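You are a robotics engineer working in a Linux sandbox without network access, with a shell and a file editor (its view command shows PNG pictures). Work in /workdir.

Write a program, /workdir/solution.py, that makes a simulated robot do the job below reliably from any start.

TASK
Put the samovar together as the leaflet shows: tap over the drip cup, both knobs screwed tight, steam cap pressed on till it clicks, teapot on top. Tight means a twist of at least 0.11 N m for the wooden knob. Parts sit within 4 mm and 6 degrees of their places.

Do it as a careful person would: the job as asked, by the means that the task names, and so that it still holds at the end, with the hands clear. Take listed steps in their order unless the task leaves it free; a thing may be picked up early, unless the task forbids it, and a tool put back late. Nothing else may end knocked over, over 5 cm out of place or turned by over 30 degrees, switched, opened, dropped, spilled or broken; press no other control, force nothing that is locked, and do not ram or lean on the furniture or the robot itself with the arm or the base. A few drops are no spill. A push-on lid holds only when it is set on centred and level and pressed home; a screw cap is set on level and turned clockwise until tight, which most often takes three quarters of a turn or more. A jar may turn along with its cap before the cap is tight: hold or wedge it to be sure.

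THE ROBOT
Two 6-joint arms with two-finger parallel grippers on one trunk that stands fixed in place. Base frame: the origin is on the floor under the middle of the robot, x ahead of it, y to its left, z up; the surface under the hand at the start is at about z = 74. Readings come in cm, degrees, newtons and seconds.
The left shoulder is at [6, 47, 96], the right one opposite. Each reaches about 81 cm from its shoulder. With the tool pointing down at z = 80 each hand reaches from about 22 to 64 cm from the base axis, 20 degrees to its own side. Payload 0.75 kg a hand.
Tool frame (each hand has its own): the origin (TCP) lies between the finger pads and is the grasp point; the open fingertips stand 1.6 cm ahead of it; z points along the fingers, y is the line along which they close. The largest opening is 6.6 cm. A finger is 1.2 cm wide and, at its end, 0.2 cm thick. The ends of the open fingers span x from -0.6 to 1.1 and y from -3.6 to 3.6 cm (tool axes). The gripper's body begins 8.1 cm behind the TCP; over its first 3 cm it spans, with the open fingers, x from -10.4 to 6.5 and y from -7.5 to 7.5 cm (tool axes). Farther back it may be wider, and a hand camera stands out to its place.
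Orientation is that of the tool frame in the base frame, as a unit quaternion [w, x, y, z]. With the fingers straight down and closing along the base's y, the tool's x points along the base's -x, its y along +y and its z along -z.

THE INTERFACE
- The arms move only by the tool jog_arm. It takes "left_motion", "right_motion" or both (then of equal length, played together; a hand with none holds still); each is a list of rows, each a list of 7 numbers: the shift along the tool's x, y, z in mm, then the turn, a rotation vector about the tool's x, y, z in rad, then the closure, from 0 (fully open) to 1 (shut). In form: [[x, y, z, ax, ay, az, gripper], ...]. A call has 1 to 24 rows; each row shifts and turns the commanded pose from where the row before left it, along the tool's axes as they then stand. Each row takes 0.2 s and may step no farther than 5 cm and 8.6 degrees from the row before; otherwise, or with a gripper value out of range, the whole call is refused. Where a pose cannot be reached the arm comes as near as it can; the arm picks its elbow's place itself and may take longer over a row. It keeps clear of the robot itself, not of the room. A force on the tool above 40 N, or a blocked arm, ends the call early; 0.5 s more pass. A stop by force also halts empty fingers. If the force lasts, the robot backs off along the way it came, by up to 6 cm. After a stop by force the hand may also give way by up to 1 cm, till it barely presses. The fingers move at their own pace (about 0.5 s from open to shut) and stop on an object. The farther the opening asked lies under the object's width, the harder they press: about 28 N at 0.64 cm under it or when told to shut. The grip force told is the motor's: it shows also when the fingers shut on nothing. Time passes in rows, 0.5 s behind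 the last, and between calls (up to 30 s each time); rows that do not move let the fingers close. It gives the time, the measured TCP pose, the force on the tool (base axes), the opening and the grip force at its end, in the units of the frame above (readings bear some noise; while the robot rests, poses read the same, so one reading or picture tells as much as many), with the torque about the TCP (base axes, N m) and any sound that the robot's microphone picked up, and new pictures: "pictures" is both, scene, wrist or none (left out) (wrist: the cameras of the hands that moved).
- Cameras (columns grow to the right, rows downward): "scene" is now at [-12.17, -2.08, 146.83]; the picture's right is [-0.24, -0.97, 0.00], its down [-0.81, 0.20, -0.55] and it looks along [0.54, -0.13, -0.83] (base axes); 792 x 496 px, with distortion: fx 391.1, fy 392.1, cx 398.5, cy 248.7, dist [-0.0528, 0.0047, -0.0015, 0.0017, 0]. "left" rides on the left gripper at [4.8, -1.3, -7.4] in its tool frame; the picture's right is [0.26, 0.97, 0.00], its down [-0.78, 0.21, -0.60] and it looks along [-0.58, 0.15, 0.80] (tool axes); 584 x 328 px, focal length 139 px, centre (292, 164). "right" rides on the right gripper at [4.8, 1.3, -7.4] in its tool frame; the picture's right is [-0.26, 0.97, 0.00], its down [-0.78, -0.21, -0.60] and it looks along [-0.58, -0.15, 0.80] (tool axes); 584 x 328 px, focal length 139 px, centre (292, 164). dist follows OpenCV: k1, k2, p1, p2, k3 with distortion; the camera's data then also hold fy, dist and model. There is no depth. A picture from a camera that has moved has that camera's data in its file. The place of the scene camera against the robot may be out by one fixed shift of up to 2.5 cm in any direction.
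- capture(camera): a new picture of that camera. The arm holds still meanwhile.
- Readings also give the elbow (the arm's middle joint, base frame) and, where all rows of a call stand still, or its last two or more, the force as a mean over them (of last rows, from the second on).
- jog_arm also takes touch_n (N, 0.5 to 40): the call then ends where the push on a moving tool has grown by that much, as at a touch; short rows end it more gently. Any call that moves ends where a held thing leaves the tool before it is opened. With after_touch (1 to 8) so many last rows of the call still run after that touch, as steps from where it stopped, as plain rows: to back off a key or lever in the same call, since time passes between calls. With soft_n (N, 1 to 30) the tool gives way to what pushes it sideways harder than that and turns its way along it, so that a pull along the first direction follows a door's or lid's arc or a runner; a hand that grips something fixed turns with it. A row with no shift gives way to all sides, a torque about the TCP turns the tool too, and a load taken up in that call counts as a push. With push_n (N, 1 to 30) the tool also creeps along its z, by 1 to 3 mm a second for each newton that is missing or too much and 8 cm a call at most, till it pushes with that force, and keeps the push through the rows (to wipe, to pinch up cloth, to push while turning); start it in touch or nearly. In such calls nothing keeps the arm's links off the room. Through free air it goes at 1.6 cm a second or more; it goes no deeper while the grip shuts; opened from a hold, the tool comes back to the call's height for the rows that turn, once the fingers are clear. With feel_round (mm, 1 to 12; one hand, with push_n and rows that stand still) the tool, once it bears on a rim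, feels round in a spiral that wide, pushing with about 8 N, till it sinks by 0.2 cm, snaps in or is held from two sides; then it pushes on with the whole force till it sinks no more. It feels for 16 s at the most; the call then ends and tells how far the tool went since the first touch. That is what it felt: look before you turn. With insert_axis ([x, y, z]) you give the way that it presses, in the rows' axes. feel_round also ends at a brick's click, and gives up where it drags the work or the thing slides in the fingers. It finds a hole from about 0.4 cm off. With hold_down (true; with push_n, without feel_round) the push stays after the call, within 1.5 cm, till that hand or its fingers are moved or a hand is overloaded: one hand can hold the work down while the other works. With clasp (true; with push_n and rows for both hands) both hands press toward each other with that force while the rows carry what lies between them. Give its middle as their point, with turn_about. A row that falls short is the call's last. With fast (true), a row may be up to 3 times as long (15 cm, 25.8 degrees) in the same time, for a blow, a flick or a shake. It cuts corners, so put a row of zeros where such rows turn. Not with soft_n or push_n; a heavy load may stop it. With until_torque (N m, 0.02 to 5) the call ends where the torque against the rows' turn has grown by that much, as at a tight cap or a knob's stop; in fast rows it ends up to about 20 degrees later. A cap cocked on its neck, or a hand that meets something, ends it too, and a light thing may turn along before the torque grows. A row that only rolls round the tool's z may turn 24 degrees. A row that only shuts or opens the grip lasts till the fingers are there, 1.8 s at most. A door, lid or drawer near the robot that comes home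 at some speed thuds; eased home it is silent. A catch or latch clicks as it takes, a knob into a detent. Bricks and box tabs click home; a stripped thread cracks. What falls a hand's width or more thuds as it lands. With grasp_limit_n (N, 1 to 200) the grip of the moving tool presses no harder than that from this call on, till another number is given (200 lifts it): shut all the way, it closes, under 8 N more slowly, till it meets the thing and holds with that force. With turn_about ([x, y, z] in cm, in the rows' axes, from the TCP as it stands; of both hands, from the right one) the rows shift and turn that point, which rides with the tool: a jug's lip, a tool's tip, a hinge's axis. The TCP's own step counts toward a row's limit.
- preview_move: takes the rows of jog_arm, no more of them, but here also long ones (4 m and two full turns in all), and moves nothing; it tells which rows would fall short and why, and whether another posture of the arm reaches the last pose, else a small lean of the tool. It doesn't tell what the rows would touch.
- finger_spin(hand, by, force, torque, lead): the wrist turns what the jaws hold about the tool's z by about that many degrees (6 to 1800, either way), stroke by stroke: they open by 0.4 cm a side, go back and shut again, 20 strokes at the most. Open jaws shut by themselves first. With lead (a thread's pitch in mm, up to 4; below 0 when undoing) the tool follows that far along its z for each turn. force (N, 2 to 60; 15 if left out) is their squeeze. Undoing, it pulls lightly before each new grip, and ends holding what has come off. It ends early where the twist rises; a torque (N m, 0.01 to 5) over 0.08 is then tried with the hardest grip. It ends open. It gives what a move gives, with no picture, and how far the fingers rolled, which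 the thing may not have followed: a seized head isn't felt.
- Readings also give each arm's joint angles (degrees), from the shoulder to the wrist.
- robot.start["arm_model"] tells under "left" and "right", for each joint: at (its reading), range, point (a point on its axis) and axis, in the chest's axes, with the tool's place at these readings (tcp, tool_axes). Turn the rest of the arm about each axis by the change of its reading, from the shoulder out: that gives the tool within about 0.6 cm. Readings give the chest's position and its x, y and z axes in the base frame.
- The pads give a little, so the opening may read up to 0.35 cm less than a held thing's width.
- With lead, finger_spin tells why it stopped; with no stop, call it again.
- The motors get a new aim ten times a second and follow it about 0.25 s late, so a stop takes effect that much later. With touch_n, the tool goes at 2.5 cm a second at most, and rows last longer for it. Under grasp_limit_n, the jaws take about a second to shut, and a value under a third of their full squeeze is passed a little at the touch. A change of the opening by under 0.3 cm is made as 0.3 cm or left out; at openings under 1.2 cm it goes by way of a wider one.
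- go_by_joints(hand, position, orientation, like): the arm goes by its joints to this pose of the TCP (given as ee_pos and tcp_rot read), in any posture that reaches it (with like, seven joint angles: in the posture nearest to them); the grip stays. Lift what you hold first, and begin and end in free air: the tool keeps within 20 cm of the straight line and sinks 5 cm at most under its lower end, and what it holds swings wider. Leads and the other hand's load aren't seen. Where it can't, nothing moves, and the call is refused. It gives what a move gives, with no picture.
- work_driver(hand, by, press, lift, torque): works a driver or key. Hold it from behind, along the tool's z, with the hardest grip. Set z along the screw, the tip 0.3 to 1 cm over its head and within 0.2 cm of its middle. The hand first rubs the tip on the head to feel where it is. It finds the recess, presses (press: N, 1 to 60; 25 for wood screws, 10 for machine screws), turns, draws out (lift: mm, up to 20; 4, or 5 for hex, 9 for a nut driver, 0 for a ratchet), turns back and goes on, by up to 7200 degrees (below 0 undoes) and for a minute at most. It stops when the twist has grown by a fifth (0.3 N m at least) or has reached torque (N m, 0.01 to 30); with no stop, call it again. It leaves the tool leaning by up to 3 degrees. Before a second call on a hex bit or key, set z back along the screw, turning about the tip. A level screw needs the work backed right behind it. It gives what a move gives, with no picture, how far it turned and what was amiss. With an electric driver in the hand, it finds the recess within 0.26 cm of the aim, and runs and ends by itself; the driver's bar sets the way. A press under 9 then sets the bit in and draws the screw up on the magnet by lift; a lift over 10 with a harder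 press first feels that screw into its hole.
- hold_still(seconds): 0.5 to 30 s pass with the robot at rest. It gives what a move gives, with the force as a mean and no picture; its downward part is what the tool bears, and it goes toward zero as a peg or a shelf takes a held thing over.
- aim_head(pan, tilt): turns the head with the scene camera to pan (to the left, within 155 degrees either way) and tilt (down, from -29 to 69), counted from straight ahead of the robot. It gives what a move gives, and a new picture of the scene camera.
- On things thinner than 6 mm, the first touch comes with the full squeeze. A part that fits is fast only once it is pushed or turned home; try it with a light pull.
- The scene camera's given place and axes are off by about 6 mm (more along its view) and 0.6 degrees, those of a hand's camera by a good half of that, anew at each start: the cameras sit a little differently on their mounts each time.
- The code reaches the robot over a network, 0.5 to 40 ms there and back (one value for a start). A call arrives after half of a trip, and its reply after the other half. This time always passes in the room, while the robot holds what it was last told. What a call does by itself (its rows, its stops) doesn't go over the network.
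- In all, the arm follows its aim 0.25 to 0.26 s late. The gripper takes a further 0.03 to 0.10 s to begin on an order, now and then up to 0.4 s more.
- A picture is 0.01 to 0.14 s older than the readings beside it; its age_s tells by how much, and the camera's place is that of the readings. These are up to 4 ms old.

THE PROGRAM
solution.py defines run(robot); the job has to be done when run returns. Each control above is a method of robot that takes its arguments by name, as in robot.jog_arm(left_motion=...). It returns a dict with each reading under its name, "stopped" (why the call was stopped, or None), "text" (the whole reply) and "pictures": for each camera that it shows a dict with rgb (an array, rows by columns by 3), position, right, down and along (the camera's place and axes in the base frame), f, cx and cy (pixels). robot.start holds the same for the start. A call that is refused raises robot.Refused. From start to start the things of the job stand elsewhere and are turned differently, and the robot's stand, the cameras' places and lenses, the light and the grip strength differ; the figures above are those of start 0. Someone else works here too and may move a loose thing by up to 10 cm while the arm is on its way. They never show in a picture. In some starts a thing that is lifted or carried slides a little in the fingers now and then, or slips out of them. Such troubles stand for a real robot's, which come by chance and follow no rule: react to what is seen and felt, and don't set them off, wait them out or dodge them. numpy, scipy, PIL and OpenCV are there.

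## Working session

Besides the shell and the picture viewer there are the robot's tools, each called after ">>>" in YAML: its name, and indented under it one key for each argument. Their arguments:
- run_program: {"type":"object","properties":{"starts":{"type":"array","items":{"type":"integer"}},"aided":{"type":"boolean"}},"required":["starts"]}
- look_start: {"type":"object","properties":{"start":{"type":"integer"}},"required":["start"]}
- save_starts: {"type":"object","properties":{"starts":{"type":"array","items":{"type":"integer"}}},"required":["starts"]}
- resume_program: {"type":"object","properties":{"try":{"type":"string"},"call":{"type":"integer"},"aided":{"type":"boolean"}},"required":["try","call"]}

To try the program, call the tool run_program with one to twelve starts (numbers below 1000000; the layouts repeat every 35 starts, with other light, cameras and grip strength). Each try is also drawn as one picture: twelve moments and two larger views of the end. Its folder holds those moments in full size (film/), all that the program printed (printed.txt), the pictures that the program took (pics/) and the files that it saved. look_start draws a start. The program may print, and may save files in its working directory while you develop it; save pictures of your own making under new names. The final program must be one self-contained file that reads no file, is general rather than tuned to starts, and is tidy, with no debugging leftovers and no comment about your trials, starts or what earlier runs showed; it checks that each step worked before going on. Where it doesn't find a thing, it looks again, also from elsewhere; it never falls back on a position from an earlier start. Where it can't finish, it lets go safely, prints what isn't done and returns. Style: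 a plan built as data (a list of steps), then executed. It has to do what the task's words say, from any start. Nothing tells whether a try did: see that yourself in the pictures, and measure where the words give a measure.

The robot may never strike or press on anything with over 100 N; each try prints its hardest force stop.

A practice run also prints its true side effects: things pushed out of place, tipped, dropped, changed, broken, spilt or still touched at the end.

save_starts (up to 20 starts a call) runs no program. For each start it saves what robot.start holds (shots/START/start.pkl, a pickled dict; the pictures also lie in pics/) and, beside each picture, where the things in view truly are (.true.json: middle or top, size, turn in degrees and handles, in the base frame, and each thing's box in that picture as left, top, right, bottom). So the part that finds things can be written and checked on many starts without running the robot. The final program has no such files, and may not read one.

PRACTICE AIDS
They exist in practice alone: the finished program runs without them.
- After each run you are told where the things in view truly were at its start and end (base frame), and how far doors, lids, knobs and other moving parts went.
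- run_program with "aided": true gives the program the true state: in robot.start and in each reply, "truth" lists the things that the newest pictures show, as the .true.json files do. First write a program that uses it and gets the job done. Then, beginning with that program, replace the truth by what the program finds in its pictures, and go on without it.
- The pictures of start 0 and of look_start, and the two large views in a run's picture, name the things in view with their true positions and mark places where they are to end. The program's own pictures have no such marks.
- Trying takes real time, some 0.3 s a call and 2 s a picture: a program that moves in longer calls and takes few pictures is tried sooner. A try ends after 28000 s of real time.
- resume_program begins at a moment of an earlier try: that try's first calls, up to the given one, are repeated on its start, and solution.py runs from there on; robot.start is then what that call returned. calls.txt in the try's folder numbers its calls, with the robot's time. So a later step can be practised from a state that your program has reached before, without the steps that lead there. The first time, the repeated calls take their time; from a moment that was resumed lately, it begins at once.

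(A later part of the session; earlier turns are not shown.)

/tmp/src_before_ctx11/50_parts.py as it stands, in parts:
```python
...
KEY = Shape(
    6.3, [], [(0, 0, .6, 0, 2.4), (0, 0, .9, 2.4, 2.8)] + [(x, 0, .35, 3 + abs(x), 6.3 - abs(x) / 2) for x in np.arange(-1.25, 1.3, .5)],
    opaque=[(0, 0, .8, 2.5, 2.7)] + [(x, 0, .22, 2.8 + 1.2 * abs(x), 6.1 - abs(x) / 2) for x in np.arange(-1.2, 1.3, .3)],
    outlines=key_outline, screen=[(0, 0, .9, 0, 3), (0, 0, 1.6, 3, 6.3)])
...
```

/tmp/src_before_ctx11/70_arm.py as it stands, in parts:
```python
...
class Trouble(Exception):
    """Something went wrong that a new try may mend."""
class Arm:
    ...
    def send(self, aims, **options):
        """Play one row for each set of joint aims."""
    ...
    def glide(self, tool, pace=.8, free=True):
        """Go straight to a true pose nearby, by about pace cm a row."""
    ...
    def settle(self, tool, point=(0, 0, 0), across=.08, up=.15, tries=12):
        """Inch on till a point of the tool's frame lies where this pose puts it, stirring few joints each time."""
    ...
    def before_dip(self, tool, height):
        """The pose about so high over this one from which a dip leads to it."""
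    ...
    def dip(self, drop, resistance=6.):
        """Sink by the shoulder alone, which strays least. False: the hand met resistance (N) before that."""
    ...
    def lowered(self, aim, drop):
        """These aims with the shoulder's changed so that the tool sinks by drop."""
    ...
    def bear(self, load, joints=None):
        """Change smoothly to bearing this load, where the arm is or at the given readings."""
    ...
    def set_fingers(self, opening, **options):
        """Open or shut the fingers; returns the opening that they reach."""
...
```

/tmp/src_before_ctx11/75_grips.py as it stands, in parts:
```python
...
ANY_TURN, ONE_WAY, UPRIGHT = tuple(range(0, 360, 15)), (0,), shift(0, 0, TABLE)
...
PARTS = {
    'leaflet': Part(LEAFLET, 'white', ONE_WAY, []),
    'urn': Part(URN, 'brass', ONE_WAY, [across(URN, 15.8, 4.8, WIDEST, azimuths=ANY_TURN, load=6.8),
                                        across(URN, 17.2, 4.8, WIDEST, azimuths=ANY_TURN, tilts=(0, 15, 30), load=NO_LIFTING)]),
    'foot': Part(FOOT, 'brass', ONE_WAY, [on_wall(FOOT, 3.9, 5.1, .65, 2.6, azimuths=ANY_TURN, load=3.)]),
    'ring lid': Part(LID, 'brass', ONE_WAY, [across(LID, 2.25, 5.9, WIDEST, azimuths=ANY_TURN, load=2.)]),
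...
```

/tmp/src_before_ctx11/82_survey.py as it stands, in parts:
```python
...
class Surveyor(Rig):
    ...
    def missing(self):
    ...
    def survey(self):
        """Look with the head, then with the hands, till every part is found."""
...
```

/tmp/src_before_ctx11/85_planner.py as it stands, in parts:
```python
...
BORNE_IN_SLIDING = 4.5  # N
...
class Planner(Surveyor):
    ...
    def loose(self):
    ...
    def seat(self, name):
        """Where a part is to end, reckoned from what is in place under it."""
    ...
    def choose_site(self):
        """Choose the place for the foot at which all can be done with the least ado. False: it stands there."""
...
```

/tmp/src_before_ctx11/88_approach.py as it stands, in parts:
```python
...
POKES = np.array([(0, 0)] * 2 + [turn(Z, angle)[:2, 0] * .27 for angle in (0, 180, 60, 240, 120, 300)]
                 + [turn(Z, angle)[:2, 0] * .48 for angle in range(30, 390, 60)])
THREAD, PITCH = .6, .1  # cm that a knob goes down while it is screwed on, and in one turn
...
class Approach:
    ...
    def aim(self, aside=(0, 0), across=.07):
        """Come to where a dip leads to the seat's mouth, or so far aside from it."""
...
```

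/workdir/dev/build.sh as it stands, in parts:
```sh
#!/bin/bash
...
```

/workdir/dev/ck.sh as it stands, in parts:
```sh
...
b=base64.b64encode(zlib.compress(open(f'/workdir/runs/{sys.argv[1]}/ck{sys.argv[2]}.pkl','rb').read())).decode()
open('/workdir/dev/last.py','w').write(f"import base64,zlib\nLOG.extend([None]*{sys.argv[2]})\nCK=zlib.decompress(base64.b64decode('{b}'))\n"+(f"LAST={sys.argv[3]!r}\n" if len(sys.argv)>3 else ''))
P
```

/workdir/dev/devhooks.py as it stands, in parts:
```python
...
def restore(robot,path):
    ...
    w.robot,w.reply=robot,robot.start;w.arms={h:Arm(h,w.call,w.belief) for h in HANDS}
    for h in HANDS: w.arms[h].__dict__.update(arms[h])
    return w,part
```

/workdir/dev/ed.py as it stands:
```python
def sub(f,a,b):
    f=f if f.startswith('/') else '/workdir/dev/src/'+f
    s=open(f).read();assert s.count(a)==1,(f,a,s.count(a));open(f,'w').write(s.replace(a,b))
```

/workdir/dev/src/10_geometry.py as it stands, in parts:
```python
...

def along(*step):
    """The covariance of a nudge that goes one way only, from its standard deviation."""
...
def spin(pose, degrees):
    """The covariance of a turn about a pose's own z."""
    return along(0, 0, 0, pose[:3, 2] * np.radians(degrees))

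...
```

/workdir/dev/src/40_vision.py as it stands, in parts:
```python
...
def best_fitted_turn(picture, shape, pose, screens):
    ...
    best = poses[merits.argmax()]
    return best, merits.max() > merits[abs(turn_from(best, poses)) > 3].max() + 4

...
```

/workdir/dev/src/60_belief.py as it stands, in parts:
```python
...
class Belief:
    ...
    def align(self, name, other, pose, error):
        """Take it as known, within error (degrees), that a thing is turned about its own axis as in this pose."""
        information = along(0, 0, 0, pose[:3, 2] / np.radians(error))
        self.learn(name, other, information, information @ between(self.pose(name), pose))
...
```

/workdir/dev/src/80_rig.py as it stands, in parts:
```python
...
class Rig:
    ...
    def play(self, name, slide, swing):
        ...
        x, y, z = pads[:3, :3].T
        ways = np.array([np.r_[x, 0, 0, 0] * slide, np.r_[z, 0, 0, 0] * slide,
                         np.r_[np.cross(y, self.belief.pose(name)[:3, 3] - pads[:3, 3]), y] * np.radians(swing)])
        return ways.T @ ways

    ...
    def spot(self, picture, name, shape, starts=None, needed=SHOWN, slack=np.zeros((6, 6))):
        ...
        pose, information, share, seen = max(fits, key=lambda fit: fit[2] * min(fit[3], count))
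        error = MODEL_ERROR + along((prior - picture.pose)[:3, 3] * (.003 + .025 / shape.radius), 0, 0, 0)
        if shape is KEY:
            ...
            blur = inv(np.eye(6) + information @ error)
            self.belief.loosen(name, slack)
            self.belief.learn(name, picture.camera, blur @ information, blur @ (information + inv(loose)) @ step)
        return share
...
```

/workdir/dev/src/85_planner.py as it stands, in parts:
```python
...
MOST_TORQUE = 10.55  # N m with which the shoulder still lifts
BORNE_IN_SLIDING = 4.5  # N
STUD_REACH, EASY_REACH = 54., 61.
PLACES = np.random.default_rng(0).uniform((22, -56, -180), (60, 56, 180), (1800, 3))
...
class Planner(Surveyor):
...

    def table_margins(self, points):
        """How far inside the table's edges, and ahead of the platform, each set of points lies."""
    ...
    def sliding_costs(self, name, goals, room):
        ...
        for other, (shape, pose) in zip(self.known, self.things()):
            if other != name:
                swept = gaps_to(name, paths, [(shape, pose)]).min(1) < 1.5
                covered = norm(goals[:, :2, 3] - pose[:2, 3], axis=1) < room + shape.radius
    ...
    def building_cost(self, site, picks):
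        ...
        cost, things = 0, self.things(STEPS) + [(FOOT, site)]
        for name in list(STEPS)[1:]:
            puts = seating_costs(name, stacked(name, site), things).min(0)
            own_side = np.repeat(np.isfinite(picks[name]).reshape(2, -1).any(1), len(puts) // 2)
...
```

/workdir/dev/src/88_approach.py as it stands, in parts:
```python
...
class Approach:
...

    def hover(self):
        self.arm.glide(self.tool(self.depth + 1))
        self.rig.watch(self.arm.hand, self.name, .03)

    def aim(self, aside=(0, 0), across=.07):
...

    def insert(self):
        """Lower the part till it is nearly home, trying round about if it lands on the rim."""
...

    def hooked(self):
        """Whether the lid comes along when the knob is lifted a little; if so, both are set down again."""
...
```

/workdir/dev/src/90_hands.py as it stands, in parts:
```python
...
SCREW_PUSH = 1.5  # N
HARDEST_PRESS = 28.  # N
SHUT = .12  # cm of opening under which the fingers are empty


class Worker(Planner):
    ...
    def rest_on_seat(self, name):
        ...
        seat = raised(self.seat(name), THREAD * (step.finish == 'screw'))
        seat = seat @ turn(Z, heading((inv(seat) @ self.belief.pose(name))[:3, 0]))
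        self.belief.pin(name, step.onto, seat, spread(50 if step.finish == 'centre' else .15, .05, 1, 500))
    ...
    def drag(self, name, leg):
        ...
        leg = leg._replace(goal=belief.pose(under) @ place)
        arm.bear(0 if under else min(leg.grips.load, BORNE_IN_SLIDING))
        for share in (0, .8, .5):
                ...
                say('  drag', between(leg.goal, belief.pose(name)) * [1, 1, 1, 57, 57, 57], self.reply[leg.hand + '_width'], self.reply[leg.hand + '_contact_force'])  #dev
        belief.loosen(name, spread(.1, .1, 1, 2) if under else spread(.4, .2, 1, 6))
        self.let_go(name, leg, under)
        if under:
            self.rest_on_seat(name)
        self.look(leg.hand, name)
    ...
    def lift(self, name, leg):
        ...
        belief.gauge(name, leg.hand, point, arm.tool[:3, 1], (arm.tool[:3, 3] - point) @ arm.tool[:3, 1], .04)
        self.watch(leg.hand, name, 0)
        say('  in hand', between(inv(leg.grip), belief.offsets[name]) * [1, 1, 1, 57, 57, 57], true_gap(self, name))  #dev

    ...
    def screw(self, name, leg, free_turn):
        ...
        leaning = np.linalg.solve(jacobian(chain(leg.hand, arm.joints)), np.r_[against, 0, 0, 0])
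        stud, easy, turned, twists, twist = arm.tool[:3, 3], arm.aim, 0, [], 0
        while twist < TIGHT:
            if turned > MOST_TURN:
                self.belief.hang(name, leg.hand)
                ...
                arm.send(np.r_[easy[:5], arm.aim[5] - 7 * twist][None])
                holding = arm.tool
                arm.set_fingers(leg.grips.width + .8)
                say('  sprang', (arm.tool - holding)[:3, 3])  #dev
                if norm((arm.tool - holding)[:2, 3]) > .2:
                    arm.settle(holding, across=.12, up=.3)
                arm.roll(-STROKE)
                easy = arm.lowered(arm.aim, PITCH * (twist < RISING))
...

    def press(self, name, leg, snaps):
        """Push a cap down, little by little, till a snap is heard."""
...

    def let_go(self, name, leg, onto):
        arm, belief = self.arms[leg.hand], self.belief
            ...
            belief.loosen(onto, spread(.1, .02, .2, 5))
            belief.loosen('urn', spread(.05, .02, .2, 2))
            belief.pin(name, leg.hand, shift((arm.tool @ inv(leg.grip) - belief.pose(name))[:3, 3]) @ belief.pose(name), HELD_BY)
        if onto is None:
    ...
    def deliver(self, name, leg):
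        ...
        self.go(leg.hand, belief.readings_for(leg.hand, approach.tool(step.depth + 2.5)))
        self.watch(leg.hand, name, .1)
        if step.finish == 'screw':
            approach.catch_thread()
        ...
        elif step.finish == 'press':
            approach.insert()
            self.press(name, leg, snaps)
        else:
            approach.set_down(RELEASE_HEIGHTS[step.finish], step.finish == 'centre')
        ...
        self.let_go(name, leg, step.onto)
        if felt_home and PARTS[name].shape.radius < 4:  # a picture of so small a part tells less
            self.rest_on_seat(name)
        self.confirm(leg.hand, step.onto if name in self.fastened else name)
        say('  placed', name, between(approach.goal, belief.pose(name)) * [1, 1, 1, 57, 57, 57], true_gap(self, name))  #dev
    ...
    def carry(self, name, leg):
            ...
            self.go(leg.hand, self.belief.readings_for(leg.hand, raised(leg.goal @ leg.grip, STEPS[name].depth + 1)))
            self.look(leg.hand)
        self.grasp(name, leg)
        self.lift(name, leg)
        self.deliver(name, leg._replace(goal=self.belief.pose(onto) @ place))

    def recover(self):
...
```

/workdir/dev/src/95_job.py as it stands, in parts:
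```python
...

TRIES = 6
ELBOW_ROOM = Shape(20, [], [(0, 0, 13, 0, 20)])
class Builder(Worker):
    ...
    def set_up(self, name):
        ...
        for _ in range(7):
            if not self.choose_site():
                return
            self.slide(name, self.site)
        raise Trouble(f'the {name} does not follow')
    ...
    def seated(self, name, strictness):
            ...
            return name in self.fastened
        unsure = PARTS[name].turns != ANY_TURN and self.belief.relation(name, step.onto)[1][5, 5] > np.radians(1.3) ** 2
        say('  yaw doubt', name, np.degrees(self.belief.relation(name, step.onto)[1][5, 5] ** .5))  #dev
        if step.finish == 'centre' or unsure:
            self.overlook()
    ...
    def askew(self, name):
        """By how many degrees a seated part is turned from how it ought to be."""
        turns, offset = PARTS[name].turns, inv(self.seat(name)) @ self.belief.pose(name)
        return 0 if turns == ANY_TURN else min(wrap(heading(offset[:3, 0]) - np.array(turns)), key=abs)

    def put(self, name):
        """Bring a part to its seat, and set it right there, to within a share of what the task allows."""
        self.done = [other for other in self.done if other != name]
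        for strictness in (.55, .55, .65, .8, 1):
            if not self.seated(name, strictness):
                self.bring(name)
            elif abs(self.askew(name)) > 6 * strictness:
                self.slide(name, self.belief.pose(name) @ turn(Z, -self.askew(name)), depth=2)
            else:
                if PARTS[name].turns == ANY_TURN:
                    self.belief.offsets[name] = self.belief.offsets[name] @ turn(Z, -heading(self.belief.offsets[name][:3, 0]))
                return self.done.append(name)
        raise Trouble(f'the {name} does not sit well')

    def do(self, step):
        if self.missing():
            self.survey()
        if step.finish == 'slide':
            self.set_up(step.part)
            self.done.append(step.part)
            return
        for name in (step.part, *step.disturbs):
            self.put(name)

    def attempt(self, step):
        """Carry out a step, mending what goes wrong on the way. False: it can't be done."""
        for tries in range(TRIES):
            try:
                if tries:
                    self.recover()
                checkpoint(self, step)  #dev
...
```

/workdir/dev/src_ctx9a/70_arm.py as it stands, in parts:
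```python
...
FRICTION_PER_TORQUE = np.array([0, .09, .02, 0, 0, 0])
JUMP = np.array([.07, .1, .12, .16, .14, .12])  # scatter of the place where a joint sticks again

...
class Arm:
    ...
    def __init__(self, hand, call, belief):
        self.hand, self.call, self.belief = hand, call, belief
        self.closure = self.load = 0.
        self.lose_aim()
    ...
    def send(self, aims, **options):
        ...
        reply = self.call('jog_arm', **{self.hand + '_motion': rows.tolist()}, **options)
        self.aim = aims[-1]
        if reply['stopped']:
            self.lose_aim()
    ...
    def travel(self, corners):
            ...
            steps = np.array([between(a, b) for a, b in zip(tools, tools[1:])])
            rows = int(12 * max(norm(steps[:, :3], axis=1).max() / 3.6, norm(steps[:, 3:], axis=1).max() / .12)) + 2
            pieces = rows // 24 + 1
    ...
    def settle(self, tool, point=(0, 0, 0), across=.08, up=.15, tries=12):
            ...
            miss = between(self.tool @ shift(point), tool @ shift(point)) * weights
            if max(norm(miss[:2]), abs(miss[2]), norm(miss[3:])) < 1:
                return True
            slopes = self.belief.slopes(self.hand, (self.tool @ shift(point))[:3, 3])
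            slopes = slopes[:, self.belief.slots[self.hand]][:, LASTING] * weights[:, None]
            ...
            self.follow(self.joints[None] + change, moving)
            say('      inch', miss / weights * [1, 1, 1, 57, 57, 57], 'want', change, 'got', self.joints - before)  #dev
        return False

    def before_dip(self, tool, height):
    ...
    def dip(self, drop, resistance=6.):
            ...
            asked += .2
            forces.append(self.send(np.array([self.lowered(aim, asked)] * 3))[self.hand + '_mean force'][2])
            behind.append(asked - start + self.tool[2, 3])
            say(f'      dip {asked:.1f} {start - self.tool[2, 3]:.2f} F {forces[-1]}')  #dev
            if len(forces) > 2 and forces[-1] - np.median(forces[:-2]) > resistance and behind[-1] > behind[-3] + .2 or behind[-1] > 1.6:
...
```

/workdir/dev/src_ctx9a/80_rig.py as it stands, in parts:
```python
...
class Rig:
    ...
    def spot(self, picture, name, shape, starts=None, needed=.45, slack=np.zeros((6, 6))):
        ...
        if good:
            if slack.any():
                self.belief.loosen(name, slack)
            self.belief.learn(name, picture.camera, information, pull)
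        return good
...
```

```bash
cd /workdir/dev; sed -i 's/def along(/def one_way(/; s/return along(/return one_way(/' src/10_geometry.py; sed -i 's/= along(/= one_way(/' src/60_belief.py; sed -i 's/+ along(/+ one_way(/' src/80_rig.py
cat > /tmp/e2.py <<'E'
import sys; sys.path.insert(0,'/workdir/dev')
from ed import sub
sub('40_vision.py','''> 3].max() + 4''','''> 3].max(initial=0) + 4''')
sub('80_rig.py','''            self.belief.loosen(name, slack)
            self.belief.learn(name, picture.camera, blur''','''            if slack.any():
                self.belief.loosen(name, slack)
            self.belief.learn(name, picture.camera, blur''')
sub('80_rig.py','''        ways = np.array([np.r_[x, 0, 0, 0] * slide, np.r_[z, 0, 0, 0] * slide,
                         np.r_[np.cross(y, self.belief.pose(name)[:3, 3] - pads[:3, 3]), y] * np.radians(swing)])
        return ways.T @ ways''','''        swinging = one_way(np.cross(y, self.belief.pose(name)[:3, 3] - pads[:3, 3]), y) * np.radians(swing) ** 2
        return one_way(x * slide, 0, 0, 0) + one_way(z * slide, 0, 0, 0) + swinging''')
# arm
sub('70_arm.py','''JUMP = np.array(''','''HEAVY = 4.5  # N of load from which the arm goes slowly, and bears no more while it slides a thing
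BEARING = 14.  # N of upward force that tell of a touch, whatever the friction
JUMP = np.array(''')
sub('70_arm.py','''        self.closure = self.load = 0.''','''        self.closure = self.load = self.upthrust = 0.''')
sub('70_arm.py','''        self.aim = aims[-1]
        if reply''','''        self.aim, self.upthrust = aims[-1], reply.get(self.hand + '_mean force', reply[self.hand + '_contact_force'])[2]
        if reply''')
sub('70_arm.py','''            rows = int(12 * max(norm(steps[:, :3], axis=1).max() / 3.6, norm(steps[:, 3:], axis=1).max() / .12)) + 2''',
'''            longest = max(norm(steps[:, :3], axis=1).max() / 3.6, norm(steps[:, 3:], axis=1).max() / .12)
            rows = int(longest * (24 if self.load > HEAVY else 12)) + 2''')
sub('70_arm.py','''            if max(norm(miss[:2]), abs(miss[2]), norm(miss[3:])) < 1:
                return True
''','''            if max(norm(miss[:2]), abs(miss[2]), norm(miss[3:])) < 1 or self.upthrust > BEARING:
                return
''')
sub('70_arm.py','''self.joints - before)  #dev
        return False
''','''self.joints - before)  #dev
''')
sub('70_arm.py','''            forces.append(self.send(np.array([self.lowered(aim, asked)] * 3))[self.hand + '_mean force'][2])
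''','''            self.send(np.array([self.lowered(aim, asked)] * 3))
            forces.append(self.upthrust)
''')
s=open('/workdir/dev/src/85_planner.py').read()
s=s.replace('BORNE_IN_SLIDING = 4.5  # N\n','').replace('BORNE_IN_SLIDING','HEAVY')
open('/workdir/dev/src/85_planner.py','w').write(s)
sub('85_planner.py','''            if other != name:
                swept''','''            if other not in (name, *self.belief.riders(name)):
                swept''')
sub('85_planner.py','''        for name in list(STEPS)[1:]:
            puts =''','''        for name in self.loose()[1:]:
            puts =''')
sub('85_planner.py','''        for name in list(STEPS)[1:]:
            shoulder =''','''        for name in self.loose()[1:]:
            shoulder =''')
sub('85_planner.py','''    def table_margins(self, points):''','''    def foot_astray(self):
        """Whether the foot, set up but not yet under the urn, has left its site."""
        if 'foot' not in self.done or 'urn' in self.belief.riders('foot'):
            return False
        moved = between(self.site, self.belief.pose('foot'))
        return 'foot' not in self.known or norm(moved[:2]) > 2 or abs(moved[5]) > np.radians(10)

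    def table_margins(self, points):''')

# approach
sub('88_approach.py','''    def hover(self):
        self.arm.glide(self.tool(self.depth + 1))
        self.rig.watch(self.arm.hand, self.name, .03)
''','''    def watch(self, creep):
        """Look; on the way to a seat, insist that both the part and the foot are where they are believed."""
        shows = self.rig.watch(self.arm.hand, self.name, creep)
        if self.onto and not shows:
            raise Trouble(f'the {self.name} does not hang as it was taken')
        if self.onto and self.rig.foot_astray():
            raise Trouble('the foot has moved')

    def hover(self):
        self.arm.glide(self.tool(self.depth + 1))
        self.watch(.03)
''')
s=open('/workdir/dev/src/88_approach.py').read()
a=s.index('    def insert(self)');b=s.index('    def hooked')
s=s[:a]+'''    def find_mouth(self):
        """Poke round about till the part sinks past the rim; returns how far aside that was."""
        for count, aside in enumerate(POKES):
            if count % 3 == 0:
                self.hover()
            self.poke(aside)
            say(f'  sunk {self.depth - self.height:.2f}')  #dev
            if self.depth - self.height > min(.33, .55 * self.depth):
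                return aside
        raise Trouble(f'the {self.name} does not go in')

    def insert(self):
        """Lower the part till it is nearly home; a ledge on the way is taken as a second mouth."""
        for _ in range(2):
            aside = self.find_mouth()
            for _ in range(int(2.5 * self.depth)):
                if self.height > .85:
                    self.arm.glide(self.tool(max(self.height - .7, .5), aside), free=False)
            if self.height < 1:
                return
            self.depth = self.height
        raise Trouble(f'the {self.name} sticks')

    def set_down(self, height, centred):
        """Bring the part to so high over its goal; where its seat will not centre it, the arm has to."""
        if self.depth:
            self.insert()
        else:
            self.hover()
            self.aim(across=.3)
        if self.onto and PARTS[self.name].shape.radius > SMALL:
            self.watch(.03)
            if lean(inv(self.goal) @ self.belief.pose(self.name)) > 6 or self.height > 1.2:
                raise Trouble(f'the {self.name} has caught on its seat')
        if centred:
            self.settle(self.tool(height), .07, .1)
        else:
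            self.arm.dip(self.height - height, resistance=3)

'''+s[b:]
open('/workdir/dev/src/88_approach.py','w').write(s)

# hands
sub('90_hands.py','''        seat = seat @ turn(Z, heading((inv(seat) @ self.belief.pose(name))[:3, 0]))''','''        seat = seat @ turn(Z, turn_from(seat, self.belief.pose(name)))''')
sub('90_hands.py','''        arm.bear(0 if under else min(leg.grips.load, BORNE_IN_SLIDING))''','''        arm.bear(min(leg.grips.load, 2 if under else HEAVY))''')
sub('90_hands.py','''        belief.loosen(name, spread(.1, .1, 1, 2) if under else spread(.4, .2, 1, 6))
''','''        belief.loosen(name, spread(.1, .1, 1, 2) if under else spread(.4, .2, 1, 6))
        if under == 'urn':
            belief.loosen(under, spread(.05, .02, .2, 6))
''')
sub('90_hands.py','''        self.watch(leg.hand, name, 0)
''','''        if PARTS[name].turns != ANY_TURN:
            squared = belief.turn_doubt(name, leg.hand) < (20 if PARTS[name].shape is KEY else 4.5)
            belief.loosen(name, spin(belief.pose(name), 20 if squared else 8))
            if squared:
                belief.align(name, leg.hand, arm.tool @ inv(leg.grip), .8)
        self.watch(leg.hand, name, 0)
''')
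sub('90_hands.py','''        stud, easy, turned, twists, twist = arm.tool[:3, 3], arm.aim, 0, [], 0
''','''        stud, easy, turned, twists, twist = arm.tool[:3, 3], arm.aim, 0, [], 0
        level = min(stud[2], (self.seat(name) @ leg.grip)[2, 3] + THREAD - .2)
''')
sub('90_hands.py','''                holding = arm.tool
                arm.set_fingers(leg.grips.width + .8)
                say('  sprang', (arm.tool - holding)[:3, 3])  #dev
                if norm((arm.tool - holding)[:2, 3]) > .2:
                    arm.settle(holding, across=.12, up=.3)
''','''                holding = raised(arm.tool, level - PITCH * turned / 360 - arm.tool[2, 3])
                arm.set_fingers(leg.grips.width + .8)
                say('  sprang', (arm.tool - holding)[:3, 3])  #dev
                if norm((arm.tool - holding)[:2, 3]) > .2 or abs(arm.tool - holding)[2, 3] > .25:
                    arm.settle(holding, across=.12, up=.15)
''')
s=open('/workdir/dev/src/90_hands.py').read()
a=s.index('    def press(self');b=s.index('    def let_go')
s=s[:a]+'''    def press(self, name, hand):
        """Push a cap down with the tips of the shut fingers, harder and harder, till a snap is heard."""
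        arm, snaps = self.arms[hand], self.snaps
        self.look(hand)
        arm.set_fingers(0)
        tip = np.array([.18 - np.clip(3 * arm.tool[2, 0], -.5, .5), 0, 1.6])
        top = self.seat(name)[:3, 3] + Z * (PARTS[name].shape.height + UNPRESSED)
        start = arm.before_dip(shift(top - apply(arm.tool, tip[None])[0]) @ arm.tool, .62)
        arm.glide(start)
        arm.settle(start, tip, .1, .2)
        arm.dip(1.5, resistance=4)
        touching = arm.joints
        for push in np.arange(8, 1.6 * HARDEST_PRESS, 2):
            if self.snaps == snaps and arm.upthrust < HARDEST_PRESS:
                arm.bear(-push, touching)
                say('  press', arm.upthrust, arm.tool[2, 3], self.reply[hand + '_contact_force'], apply(arm.tool, tip[None])[0] - top)  #dev
        arm.bear(0, touching)
        arm.glide(raised(arm.tool, 3), free=False)
        arm.set_fingers(PARTS[name].grips[0].opening)
        self.belief.loosen('urn', spread(.05, .02, .2, 2))
        if self.snaps == snaps:
            raise Trouble(f'the {name} does not click')

'''+s[b:]
s=s.replace('''HARDEST_PRESS = 28.  # N
''','''HARDEST_PRESS = 28.  # N
UNPRESSED = .3  # cm that a cap stands over its seat before it snaps on
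''')
open('/workdir/dev/src/90_hands.py','w').write(s)
sub('90_hands.py','''            belief.loosen('urn', spread(.05, .02, .2, 2))
            belief.pin(name, leg.hand''','''            belief.loosen('urn', spread(.05, .02, .2, 4))
            belief.pin(name, leg.hand''')
sub('90_hands.py','''        self.watch(leg.hand, name, .1)
        if step.finish == 'screw':''','''        approach.watch(.1)
        if step.finish == 'screw':''')
sub('90_hands.py','''            approach.insert()
            self.press(name, leg, snaps)
''','''            approach.insert()
''')
sub('90_hands.py','''        if felt_home and PARTS[name].shape.radius < 4:  # a picture of so small a part tells less
            self.rest_on_seat(name)
''','''        if felt_home and PARTS[name].shape.radius < SMALL:
            self.rest_on_seat(name)
        if step.finish == 'press':
            if self.snaps == snaps:
                self.press(name, leg.hand)
            self.fasten(name)
            self.fastened.append(name)
''')
sub('90_hands.py','''            self.look(leg.hand)
        self.grasp(name, leg)
        self.lift''','''            self.look(leg.hand)
        if onto and self.foot_astray():
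            raise Trouble('the foot has moved')
        self.grasp(name, leg)
        self.lift''')

# job
sub('95_job.py','TRIES = 6','TRIES = 10')
sub('95_job.py','''        unsure = PARTS[name].turns != ANY_TURN and self.belief.relation(name, step.onto)[1][5, 5] > np.radians(1.3) ** 2
        say('  yaw doubt', name, np.degrees(self.belief.relation(name, step.onto)[1][5, 5] ** .5))  #dev
''','''        unsure = PARTS[name].turns == ONE_WAY and self.belief.turn_doubt(name, step.onto) > 1.3
        say('  yaw doubt', name, self.belief.turn_doubt(name, step.onto))  #dev
''')
sub('95_job.py','''        turns, offset = PARTS[name].turns, inv(self.seat(name)) @ self.belief.pose(name)
        return 0 if turns == ANY_TURN else min(wrap(heading(offset[:3, 0]) - np.array(turns)), key=abs)''',
'''        turns, turned = PARTS[name].turns, turn_from(self.seat(name), self.belief.pose(name))
        return 0 if turns == ANY_TURN else min(wrap(turned - np.array(turns)), key=abs)''')
s=open('/workdir/dev/src/95_job.py').read()
a=s.index('    def put(self');b=s.index('    def attempt')
s=s[:a]+'''    def put(self, name):
        """Bring a part to its seat, and set it right there, to within a share of what the task allows. False: it was so."""
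        self.done = [other for other in self.done if other != name]
        for count, strictness in enumerate((.55, .55, .65, .8, 1)):
            if not self.seated(name, strictness):
                self.bring(name)
            elif abs(self.askew(name)) > 6 * strictness:
                self.slide(name, self.belief.pose(name) @ turn(Z, -self.askew(name)), depth=2)
            else:
                if PARTS[name].turns == ANY_TURN:
                    self.belief.offsets[name] = self.belief.offsets[name] @ turn(Z, -heading(self.belief.offsets[name][:3, 0]))
                self.done.append(name)
                return count > 0
        raise Trouble(f'the {name} does not sit well')

    def do(self, step):
        if self.missing():
            self.survey()
        if self.foot_astray():
            self.done.remove('foot')
        if 'foot' not in self.done:
            self.set_up('foot')
        if step.onto:
            self.put(step.part)
        for _ in range(4):
            if not any([self.put(name) for name in step.disturbs]):
                return
        raise Trouble('setting one part right keeps turning another')

'''+s[b:]
s=s.replace('''            if not self.choose_site():
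                return
''','''            if not self.choose_site():
                return self.done.append(name)
''')
open('/workdir/dev/src/95_job.py','w').write(s)
E
python3 /tmp/e2.py; sed -i 's/for h in HANDS: w.arms\[h\].__dict__.update(arms\[h\])/for h in HANDS: w.arms[h].__dict__.update(arms[h])/' devhooks.py; echo > last.py; ./build.sh main.py last.py; cat main.py | head; cat paper.py; python3 - <<'E'
import pickle
L,V=pickle.load(open('/workdir/runs/031_start156/log.pkl','rb'))
import collections
print([k for k in L[300][2]]); print(sum('left_mean force' in l[2] or 'right_mean force' in l[2] for l in L if l[0]=='jog_arm'), sum(l[0]=='jog_arm' for l in L))
import numpy as np
F=[]
for l in L:
    if l[0]=='jog_arm':
        F+= [l[2][h+'_contact_force'][2] for h in ('left','right')]
print(np.percentile(F,[1,10,50,90,99,100]))
E
```

```text
_run=run
def run(robot):
    try:
        if globals().get('CK'):
            w,part=restore(robot,CK)
            for step in PLAN[list(STEPS).index(part):list(STEPS).index(globals().get('LAST','teapot lid'))+1]:
                if not w.attempt(step): break
            w.withdraw()
        else:
            if globals().get('LAST'): del PLAN[list(STEPS).index(LAST)+1:]
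exec(open('lib.py').read())
import time
def say(*a): pass
def checkpoint(*a): pass
class Fake:
    def __init__(s,n): s.start=pickle.load(open(f'/workdir/shots/{n}/start.pkl','rb'))
class B(Builder):
    def carry(s,name,leg):
        s.log.append(f"{name[-4:] if 'lid' not in name else name[0]+'lid'}{leg.hand[0].upper()}{'' if leg.final else '~'}")
        s.belief.enter(name,inv(s.belief.pose(STEPS[name].onto))@leg.goal if leg.final else leg.goal,np.eye(6)*1e-6,STEPS[name].onto if leg.final else None)
        if leg.final:
            s.fastened.append(name)
            if PARTS[name].turns==ANY_TURN: s.belief.offsets[name]=shift(STEPS[name].seat)
    def drag(s,name,leg): s.log.append(f'slide-{name}');s.belief.enter(name,leg.goal,np.eye(6)*1e-6)
    def park(s,h): pass
    def look(s,*a): pass
    def overlook(s,*a): pass
import json
for n in map(int,sys.argv[1:]):
    t0=time.time();w=B(Fake(n));w.log=[];k=0;T={}
    for f in sorted(glob.glob(f'/workdir/shots/{n}/pics/*.true.json')):
        d=json.load(open(f));d=d if isinstance(d,list) else next(v for v in d.values() if isinstance(v,list))
        for t in d: T[t['name']+str(t['centre'])]=t
    for t in T.values():
        m=TN.get(t['name'])
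        if m=='knob': m=('first knob','second knob')[k];k+=1
        if m: w.belief.enter(m,tpose(t),np.eye(6)*1e-6);w.known.append(m)
        elif t['name']=='leaflet': w.belief.enter('leaflet',shift(t['centre'][:2],74)@turn(Z,t['yaw']),np.eye(6)*1e-6);w.known.append('leaflet')
    if w.missing(): print(n,'missing',w.missing());continue
    x=w.belief.pose('key block')[0,3]-11;w.table=np.array([[x,-62],[90,-62],[90,62],[x,62]],float)
    try:
        for st in PLAN: w.do(st)
        print(n,'OK',len(w.log),*[l for l in w.log if '~' in l or 'slide' in l],f'{time.time()-t0:.0f}s',flush=True)
    except Trouble as e: print(n,'FAIL',e,*w.log,flush=True)
['stopped', 'text', 'time', 'left_ee_pos', 'left_tcp_rot', 'left_contact_force', 'left_mean force', 'left_wrist_torque', 'left_width', 'left_grasp_force', 'left_joint angles', 'left_elbow', 'right_ee_pos', 'right_tcp_rot', 'right_contact_force', 'right_mean force', 'right_wrist_torque', 'right_width', 'right_grasp_force', 'right_joint angles', 'right_elbow', "left joints allow a turn about the tool's z of", 'chest position', 'chest axes', 'head pan, tilt', 'truth', 'pictures', 'aims']
272 726
[-4.396 -1.     0.6    1.7    7.949 17.7  ]
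```

```bash
cd /workdir/dev
timeout 570 bash pp.sh > /tmp/pp.out; cut -c1-200 /tmp/pp.out
```

```text
0 OK 18 knobR~ knobR~ knobL~ knobL~ slide-foot slide-urn urnL~ 21s
1 OK 17 urnL~ knobL~ knobR~ knobL~ knobL~ slide-foot 15s
2 OK 16 knobR~ knobR~ knobL~ knobL~ slide-foot 16s
3 OK 19  keyL~ knobL~ knobL~ knobL~ knobL~  capL~ slide-foot slide-urn 21s
4 OK 19  panL~ rlidR~ knobL~ knobL~ knobL~ knobL~  capL~ slide-foot 22s
5 OK 19  keyL~ knobR~ knobR~ knobL~ tlidL~ slide-foot slide-urn urnL~ 24s
6 OK 15  keyL~ knobL~ knobL~ slide-foot 15s
7 OK 16 knobR~ knobR~ knobL~ slide-foot  panL~ 26s
8 OK 19 rateL~ knobL~ knobL~ knobR~ knobL~  capL~ slide-foot slide-urn 23s
9 OK 18 urnL~ knobL~ knobR~ knobL~  capR~ tlidL~ slide-foot 18s
10 OK 16 knobR~ knobR~ knobL~ knobL~ slide-foot 17s
11 OK 17  panL~ urnL~ knobR~ knobR~ knobL~ slide-foot 20s
12 OK 18 urnL~ knobL~ knobL~ knobL~ knobL~  capL~ slide-foot 21s
13 OK 16 knobR~ knobL~ knobL~ slide-foot slide-urn 16s
14 OK 17 knobL~ knobL~ knobL~ knobL~ tlidL~ slide-foot 19s
15 OK 16 knobL~ knobL~ knobR~  capR~ slide-foot 20s
16 OK 15 knobR~ knobL~ knobL~ slide-foot 14s
17 OK 16 knobR~ knobR~ knobL~ knobL~ slide-foot 16s
18 OK 18  keyL~ knobR~ knobR~ knobL~ knobL~ slide-foot slide-urn 20s
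19 missing ['key block']
20 OK 17 knobR~ knobL~ tlidR~ slide-foot slide-urn urnL~ 17s
21 OK 16  panL~ knobL~ knobL~ knobL~ slide-foot 22s
22 OK 15 knobR~ knobR~ knobL~ slide-foot 17s
23 OK 17 urnL~ knobL~ knobL~ knobL~  capL~ slide-foot 21s
24 OK 16 knobL~ knobL~ knobL~  capL~ slide-foot 23s
25 OK 16 knobR~ knobR~ knobL~ slide-foot slide-urn 17s
26 OK 15 knobL~ knobL~ knobL~ slide-foot 16s
27 OK 17  panL~ knobL~ knobL~ knobL~ knobL~ slide-foot 20s
28 OK 16 knobR~ knobR~ knobL~ knobL~ slide-foot 17s
29 OK 17 rateR~ knobL~ knobL~ knobL~ knobR~ slide-foot 21s
30 OK 15 knobL~ knobR~ knobL~ slide-foot 15s
31 OK 19  panL~ rlidR~ knobL~ knobL~ knobL~ knobL~ tlidL~ slide-foot 25s
32 OK 18 urnL~  keyR~ knobR~ knobR~ knobR~ knobR~ slide-foot 18s
33 OK 19  panL~ rlidR~ knobL~ knobL~ knobL~ slide-foot knobL~ slide-urn 17s
34 OK 16 knobR~ knobR~ knobL~ knobL~ slide-foot 17s
==> /tmp/e0 <==

==> /tmp/e1 <==
```

```bash
cd /workdir/dev; cat > ck2.sh <<'S'
#!/bin/bash
# ck2.sh RUNDIR:N:LAST ...: last.py with several checkpoints, chosen by the joint readings at the resumed start
python3 - "$@" <<'P'
import sys,base64,zlib
out="import base64,zlib\nCKS=[\n"
for a in sys.argv[1:]:
    r,n,l=a.split(':')
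    out+=f"({n},{l!r},'{base64.b64encode(zlib.compress(open(f'/workdir/runs/{r}/ck{n}.pkl','rb').read())).decode()}'),\n"
out+='''])
_run3=run
def run(robot):
    global CK,LAST
    c=[(sum(abs(pickle.loads(b)[0]['belief']['joints'][h]-read_joints(robot.start,h)).sum() for h in HANDS),n,l,b) for n,l,s in CKS for b in [zlib.decompress(base64.b64decode(s))]]
    d,n,LAST,CK=min(c);LOG.extend([None]*n);say('resumed',n,LAST,d);_run3(robot)
'''
open('/workdir/dev/last.py','w').write(out.replace('])\n_run3',']\n_run3'))
P
S
chmod +x ck2.sh; ./ck2.sh "031_start142:627:steam cap" "031_start149:732:steam cap" "031_start147:217:tap key"; ./build.sh main.py last.py; ls -la ../solution.py; grep -n "^627\|^ *627" ../runs/031_start142/calls.txt | head -2
```

```text
-rw-r--r-- 1 agent agent 718153 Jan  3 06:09 ../solution.py
627:627 932.8 s capture
```

>>> resume_program:
  try: "031_start147"
  call: 217
  aided: true

```text
start 147: the program ran to its end; ended at 506 s after 82 calls; force stops 0; side effects: none; picture: runs/032_start147/film.png
truly, at the start (base frame, cm): samovar foot middle [41.2, 2.4, 77.1], turned -82.0 degrees; ash pan middle [62.0, 2.9, 75.0], turned 79.0 degrees; iron grate middle [36.2, -19.1, 75.4], turned 154.0 degrees; samovar urn middle [50.9, 27.4, 82.9], turned -176.0 degrees; ring lid middle [52.4, -17.2, 75.7], turned -104.0 degrees; samovar crown middle [51.2, -36.5, 76.2], turned -123.0 degrees; small teapot middle [36.3, -41.8, 77.9], turned 112.0 degrees; small teapot lid middle [30.5, -28.4, 75.6], turned 5.0 degrees; tap key middle [42.5, 46.3, 77.1], turned -52.0 degrees; wooden knob middle [28.2, 26.7, 75.2], turned 52.0 degrees; wooden knob middle [33.8, -10.9, 75.2], turned 12.0 degrees; steam cap middle [29.9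, 21.0, 75.0], turned 130.0 degrees; key block middle [30.0, 36.0, 75.1], turned -90.0 degrees
truly, at the end (base frame, cm): samovar foot middle [30.4, 1.2, 77.1], turned -81.0 degrees; samovar urn middle [32.5, 1.5, 88.3], turned -81.0 degrees; ring lid middle [52.4, -17.2, 75.7], turned -104.0 degrees; samovar crown middle [51.2, -36.5, 76.2], turned -123.0 degrees; small teapot middle [36.3, -41.8, 77.9], turned 112.0 degrees; small teapot lid middle [30.5, -28.4, 75.6], turned 5.0 degrees; tap key middle [24.2, 0.2, 86.7], turned -81.0 degrees; wooden knob middle [48.0, 55.3, 75.8], turned 92.0 degrees; wooden knob middle [46.8, -55.0, 75.8], turned -105.0 degrees; steam cap middle [29.9, 21.0, 75.0], turned 130.0 degrees; key block middle [30.0, 36.0, 75.1], turned -90.0 degrees
```

```bash
cd /workdir/dev; ./g.sh 032_start147 217 300 "spot urn" "inch|dip |pins|locate|  find|twin|TURN|sprang|  drag |opened|  width|SOUND|turn (teapot|ring)" | head -70; python3 fin.py 032
```

```text
[217] resumed 217 tap key 0.1940611734690118
[217] STEP urn t 372.4
[217] LEG urn left cost 4.2 True [51. 23. 74.] -> [36. 2. 79.] yaw -81 lean 0 tilt 30
[222] turn urn False -0.3
[222] spot urn ok d42 sh0.59 n261/265 sur0.4 [0.03 -0.02 0.05] [-0.3 -0. -0.3] tf [-0.1 0.23 -0.07] yaw 1 tilt 0
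[227] turn urn True 0.1
[227] spot urn ok d28 sh0.74 n249/251 sur0.2 [-0.01 -0.11 0.02] [0.1 0.1 0.] tf [-0.07 0.31 -0.04] yaw 0 tilt 0
[229] turn urn True -0.3
[229] spot urn ok d25 sh0.69 n228/227 sur0.4 [-0.02 -0.08 0.01] [-0.2 0.2 -0.1] tf [-0.04 0.31 -0.03] yaw 0 tilt 0
[231] pick urn left miss [0.06 -0.02 0.1 -0. -0. 0.01] [-15.8 31.9 78.84 -31.74 69.93 100.31] T c [50.9, 27.4, 82.9] tilt 0 yaw -176.0 be [0.05 -0.24 0.02]
[236] turn urn True -0.0
[236] spot urn ok d21 sh0.56 n194/195 sur0.2 [-0.04 -0.11 0.05] [-0.3 0.2 0.] tf [0.02 0.37 -0.07] yaw 0 tilt 0
[236] in hand [-0.15 0.2 -0.09 -0.62 -0.26 0.35] T c [50.9, 27.5, 85.7] tilt 0 yaw -176.0 be [-0.12 -0.3 -0.06]
[242] turn urn False -0.5
[242] spot urn BAD d22 sh0.41 n185/194 sur33.6 [2.63 -0.46 0.24] [-1.5 -9.8 -0.2] tf [-1.01 0.45 -0.74] yaw 1 tilt 12
[242] turn urn True -0.5
[242] spot urn ok d23 sh0.50 n182/194 sur3.5 [3.13 -0.5 0.27] [-1.8 -11.8 -0.] tf [-1.51 0.49 -0.77] yaw 1 tilt 12
[244] turn urn True 0.0
[244] spot urn ok d23 sh0.55 n182/184 sur1.1 [0.01 -0.09 0.05] [-0.3 -0.1 0.1] tf [0.1 0.15 0.19] yaw 0 tilt 0
[249] settled [0.12 -0.2 1.27 -0.61 -0.31 -0.01] T c [32.6, 1.4, 89.6] tilt 1 yaw -81.0 be [-0.11 -0.34 -0.08]
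[255] poke [0. 0.] [0.03 -0.02 0.27 0.17 0.15 0.08] T c [32.6, 1.4, 88.7] tilt 1 yaw -81.0 be [-0.2 -0.15 -0.18]
[255] sunk 0.53
[256] turn urn True -0.1
[256] spot urn ok d23 sh0.56 n183/184 sur0.6 [-0.01 -0.06 0.03] [-0.2 -0. 0.] tf [0.21 0.2 0.15] yaw 0 tilt 1
[258] down [0.04 0.04 0.02 0.34 0.23 0.07]
[262] turn urn True -0.5
[262] spot urn ok d28 sh0.68 n264/266 sur0.1 [-0.02 -0.1 -0.] [-0.5 -0.7 -0.4] tf [0.11 0.29 0.03] yaw 1 tilt 0
[262] placed urn [0.05 0.01 0.03 -0.03 -0.45 -0.17] T c [32.5, 1.5, 88.3] tilt 0 yaw -81.0 be [-0.09 -0.22 -0.01]
[262] yaw doubt urn 0.7756915656943328
[262] misfit urn [-0.01 0.05 0.03 0.44 -0.09 -0.16] T c [32.5, 1.5, 88.3] tilt 0 yaw -81.0 be [-0.09 -0.22 -0.01]
[262] STEP tap key t 449.4
[262] LEG tap key left cost 1.7 True [43. 46. 74.] -> [24. 0. 83.] yaw -81 lean 0 tilt 0
[271] pick tap key left miss [-0. -0.03 -0.01 0. -0. 0.] [-1.37 21.41 116.73 0.19 41.81 53.] T c [42.5, 46.3, 77.1] tilt 0 yaw -52.0 be [0.18 -0.28 0.08]
[276] in hand [-0.04 0.06 -0.02 -0.59 0.05 0.01] T c [42.5, 46.3, 80.1] tilt 1 yaw -50.0 be [0.28 -0.23 0.03]
[280] turn urn False 0.9
[280] spot urn ok d25 sh0.48 n190/197 sur0.6 [-0.09 0.01 0.04] [-0.2 0.2 0.9] tf [0.18 0.22 0.01] yaw -0 tilt 0
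[282] turn urn False 1.0
[282] spot urn ok d24 sh0.48 n103/114 sur0.5 [-0.02 -0.02 0.04] [-0. 0.1 1.] tf [0.11 0.22 -0.] yaw -1 tilt 0
[284] settled [-0.01 -0.15 2.77 -0.67 -0.08 0.04] T c [24.1, 0.1, 89.4] tilt 1 yaw -81.0 be [-0.08 -0.18 -0.04]
[289] poke [0. 0.] [0.02 -0.01 1.66 0.29 0.1 -0.01] T c [24.1, 0.2, 88.3] tilt 1 yaw -81.0 be [-0.05 -0.14 -0.05]
[289] sunk 0.69
[292] down [0.05 -0.03 0.11 0.21 -0.12 -0.54]
[296] turn urn False 1.3
[296] spot urn ok d26 sh0.53 n142/145 sur0.9 [-0.01 0.01 0.01] [-0.1 0. 1.3] tf [0.1 0.18 0.02] yaw -1 tilt 0
[296] placed tap key [0.03 -0.08 0.01 0.07 0.56 -0.99] T c [24.2, 0.2, 86.7] tilt 0 yaw -81.0 be [-0.12 -0.31 -0.09]
[296] yaw doubt tap key 1.3773774245380352
[296] misfit tap key [0.09 0.02 0.01 -0.54 0.15 -0.99] T c [24.2, 0.2, 86.7] tilt 0 yaw -81.0 be [-0.12 -0.31 -0.09]
147 urn/foot 0.04 z-0.0 y0 t0 | ap key/urn 0.05 z0.0 y0 t0 | ng lid/urn 25.16 z-17.8 y-23 t0 | crown/ lid 19.34 z-3.4 y-19 t0 | teapot/rown 15.81 z-3.2 y-125 t0 | teapot/urn 43.99 z-8.6 y-167 t0 | ot lid/apot 14.70 z-7.3 y-107 t0
```

>>> resume_program:
  try: "031_start142"
  call: 627
  aided: true

```text
start 142: the program ran to its end; ended at 1040 s after 69 calls; force stops 0; side effects: none; picture: runs/033_start142/film.png
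truly, at the start (base frame, cm): samovar foot middle [49.6, -2.6, 77.1], turned -88.0 degrees; ash pan middle [32.8, -11.9, 75.0], turned 178.0 degrees; iron grate middle [36.8, -23.7, 75.4], turned -104.0 degrees; samovar urn middle [50.0, 19.9, 82.9], turned -12.0 degrees; ring lid middle [50.8, -21.4, 75.7], turned -88.0 degrees; samovar crown middle [54.7, -38.9, 76.2], turned -33.0 degrees; small teapot middle [33.4, -41.8, 77.9], turned -105.0 degrees; small teapot lid middle [25.4, -24.1, 75.6], turned 157.0 degrees; tap key middle [29.8, 22.7, 77.1], turned 121.0 degrees; wooden knob middle [22.4, -5.9, 75.2], turned -169.0 degrees; wooden knob middle [30.1, 10.4, 75.2], turned 43.0 degrees; steam cap middle [24.3, -13.5, 75.0], turned 35.0 degrees; key block middle [30.0, 31.0, 75.1], turned -90.0 degrees
truly, at the end (base frame, cm): samovar foot middle [32.0, -0.2, 77.1], turned -84.0 degrees; samovar urn middle [34.0, 0.1, 88.3], turned -85.0 degrees; ring lid middle [37.7, 0.5, 93.5], turned -86.0 degrees; samovar crown middle [54.7, -38.9, 76.2], turned -33.0 degrees; small teapot middle [33.4, -41.8, 77.9], turned -105.0 degrees; small teapot lid middle [25.4, -24.1, 75.6], turned 157.0 degrees; tap key middle [25.6, -0.6, 86.7], turned 96.0 degrees; wooden knob middle [38.1, -5.7, 94.6], turned 88.0 degrees; wooden knob middle [37.3, 6.7, 94.6], turned -73.0 degrees; steam cap middle [31.9, 0.1, 93.9], turned -64.0 degrees; key block middle [30.0, 31.0, 75.1], turned -90.0 degrees
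```

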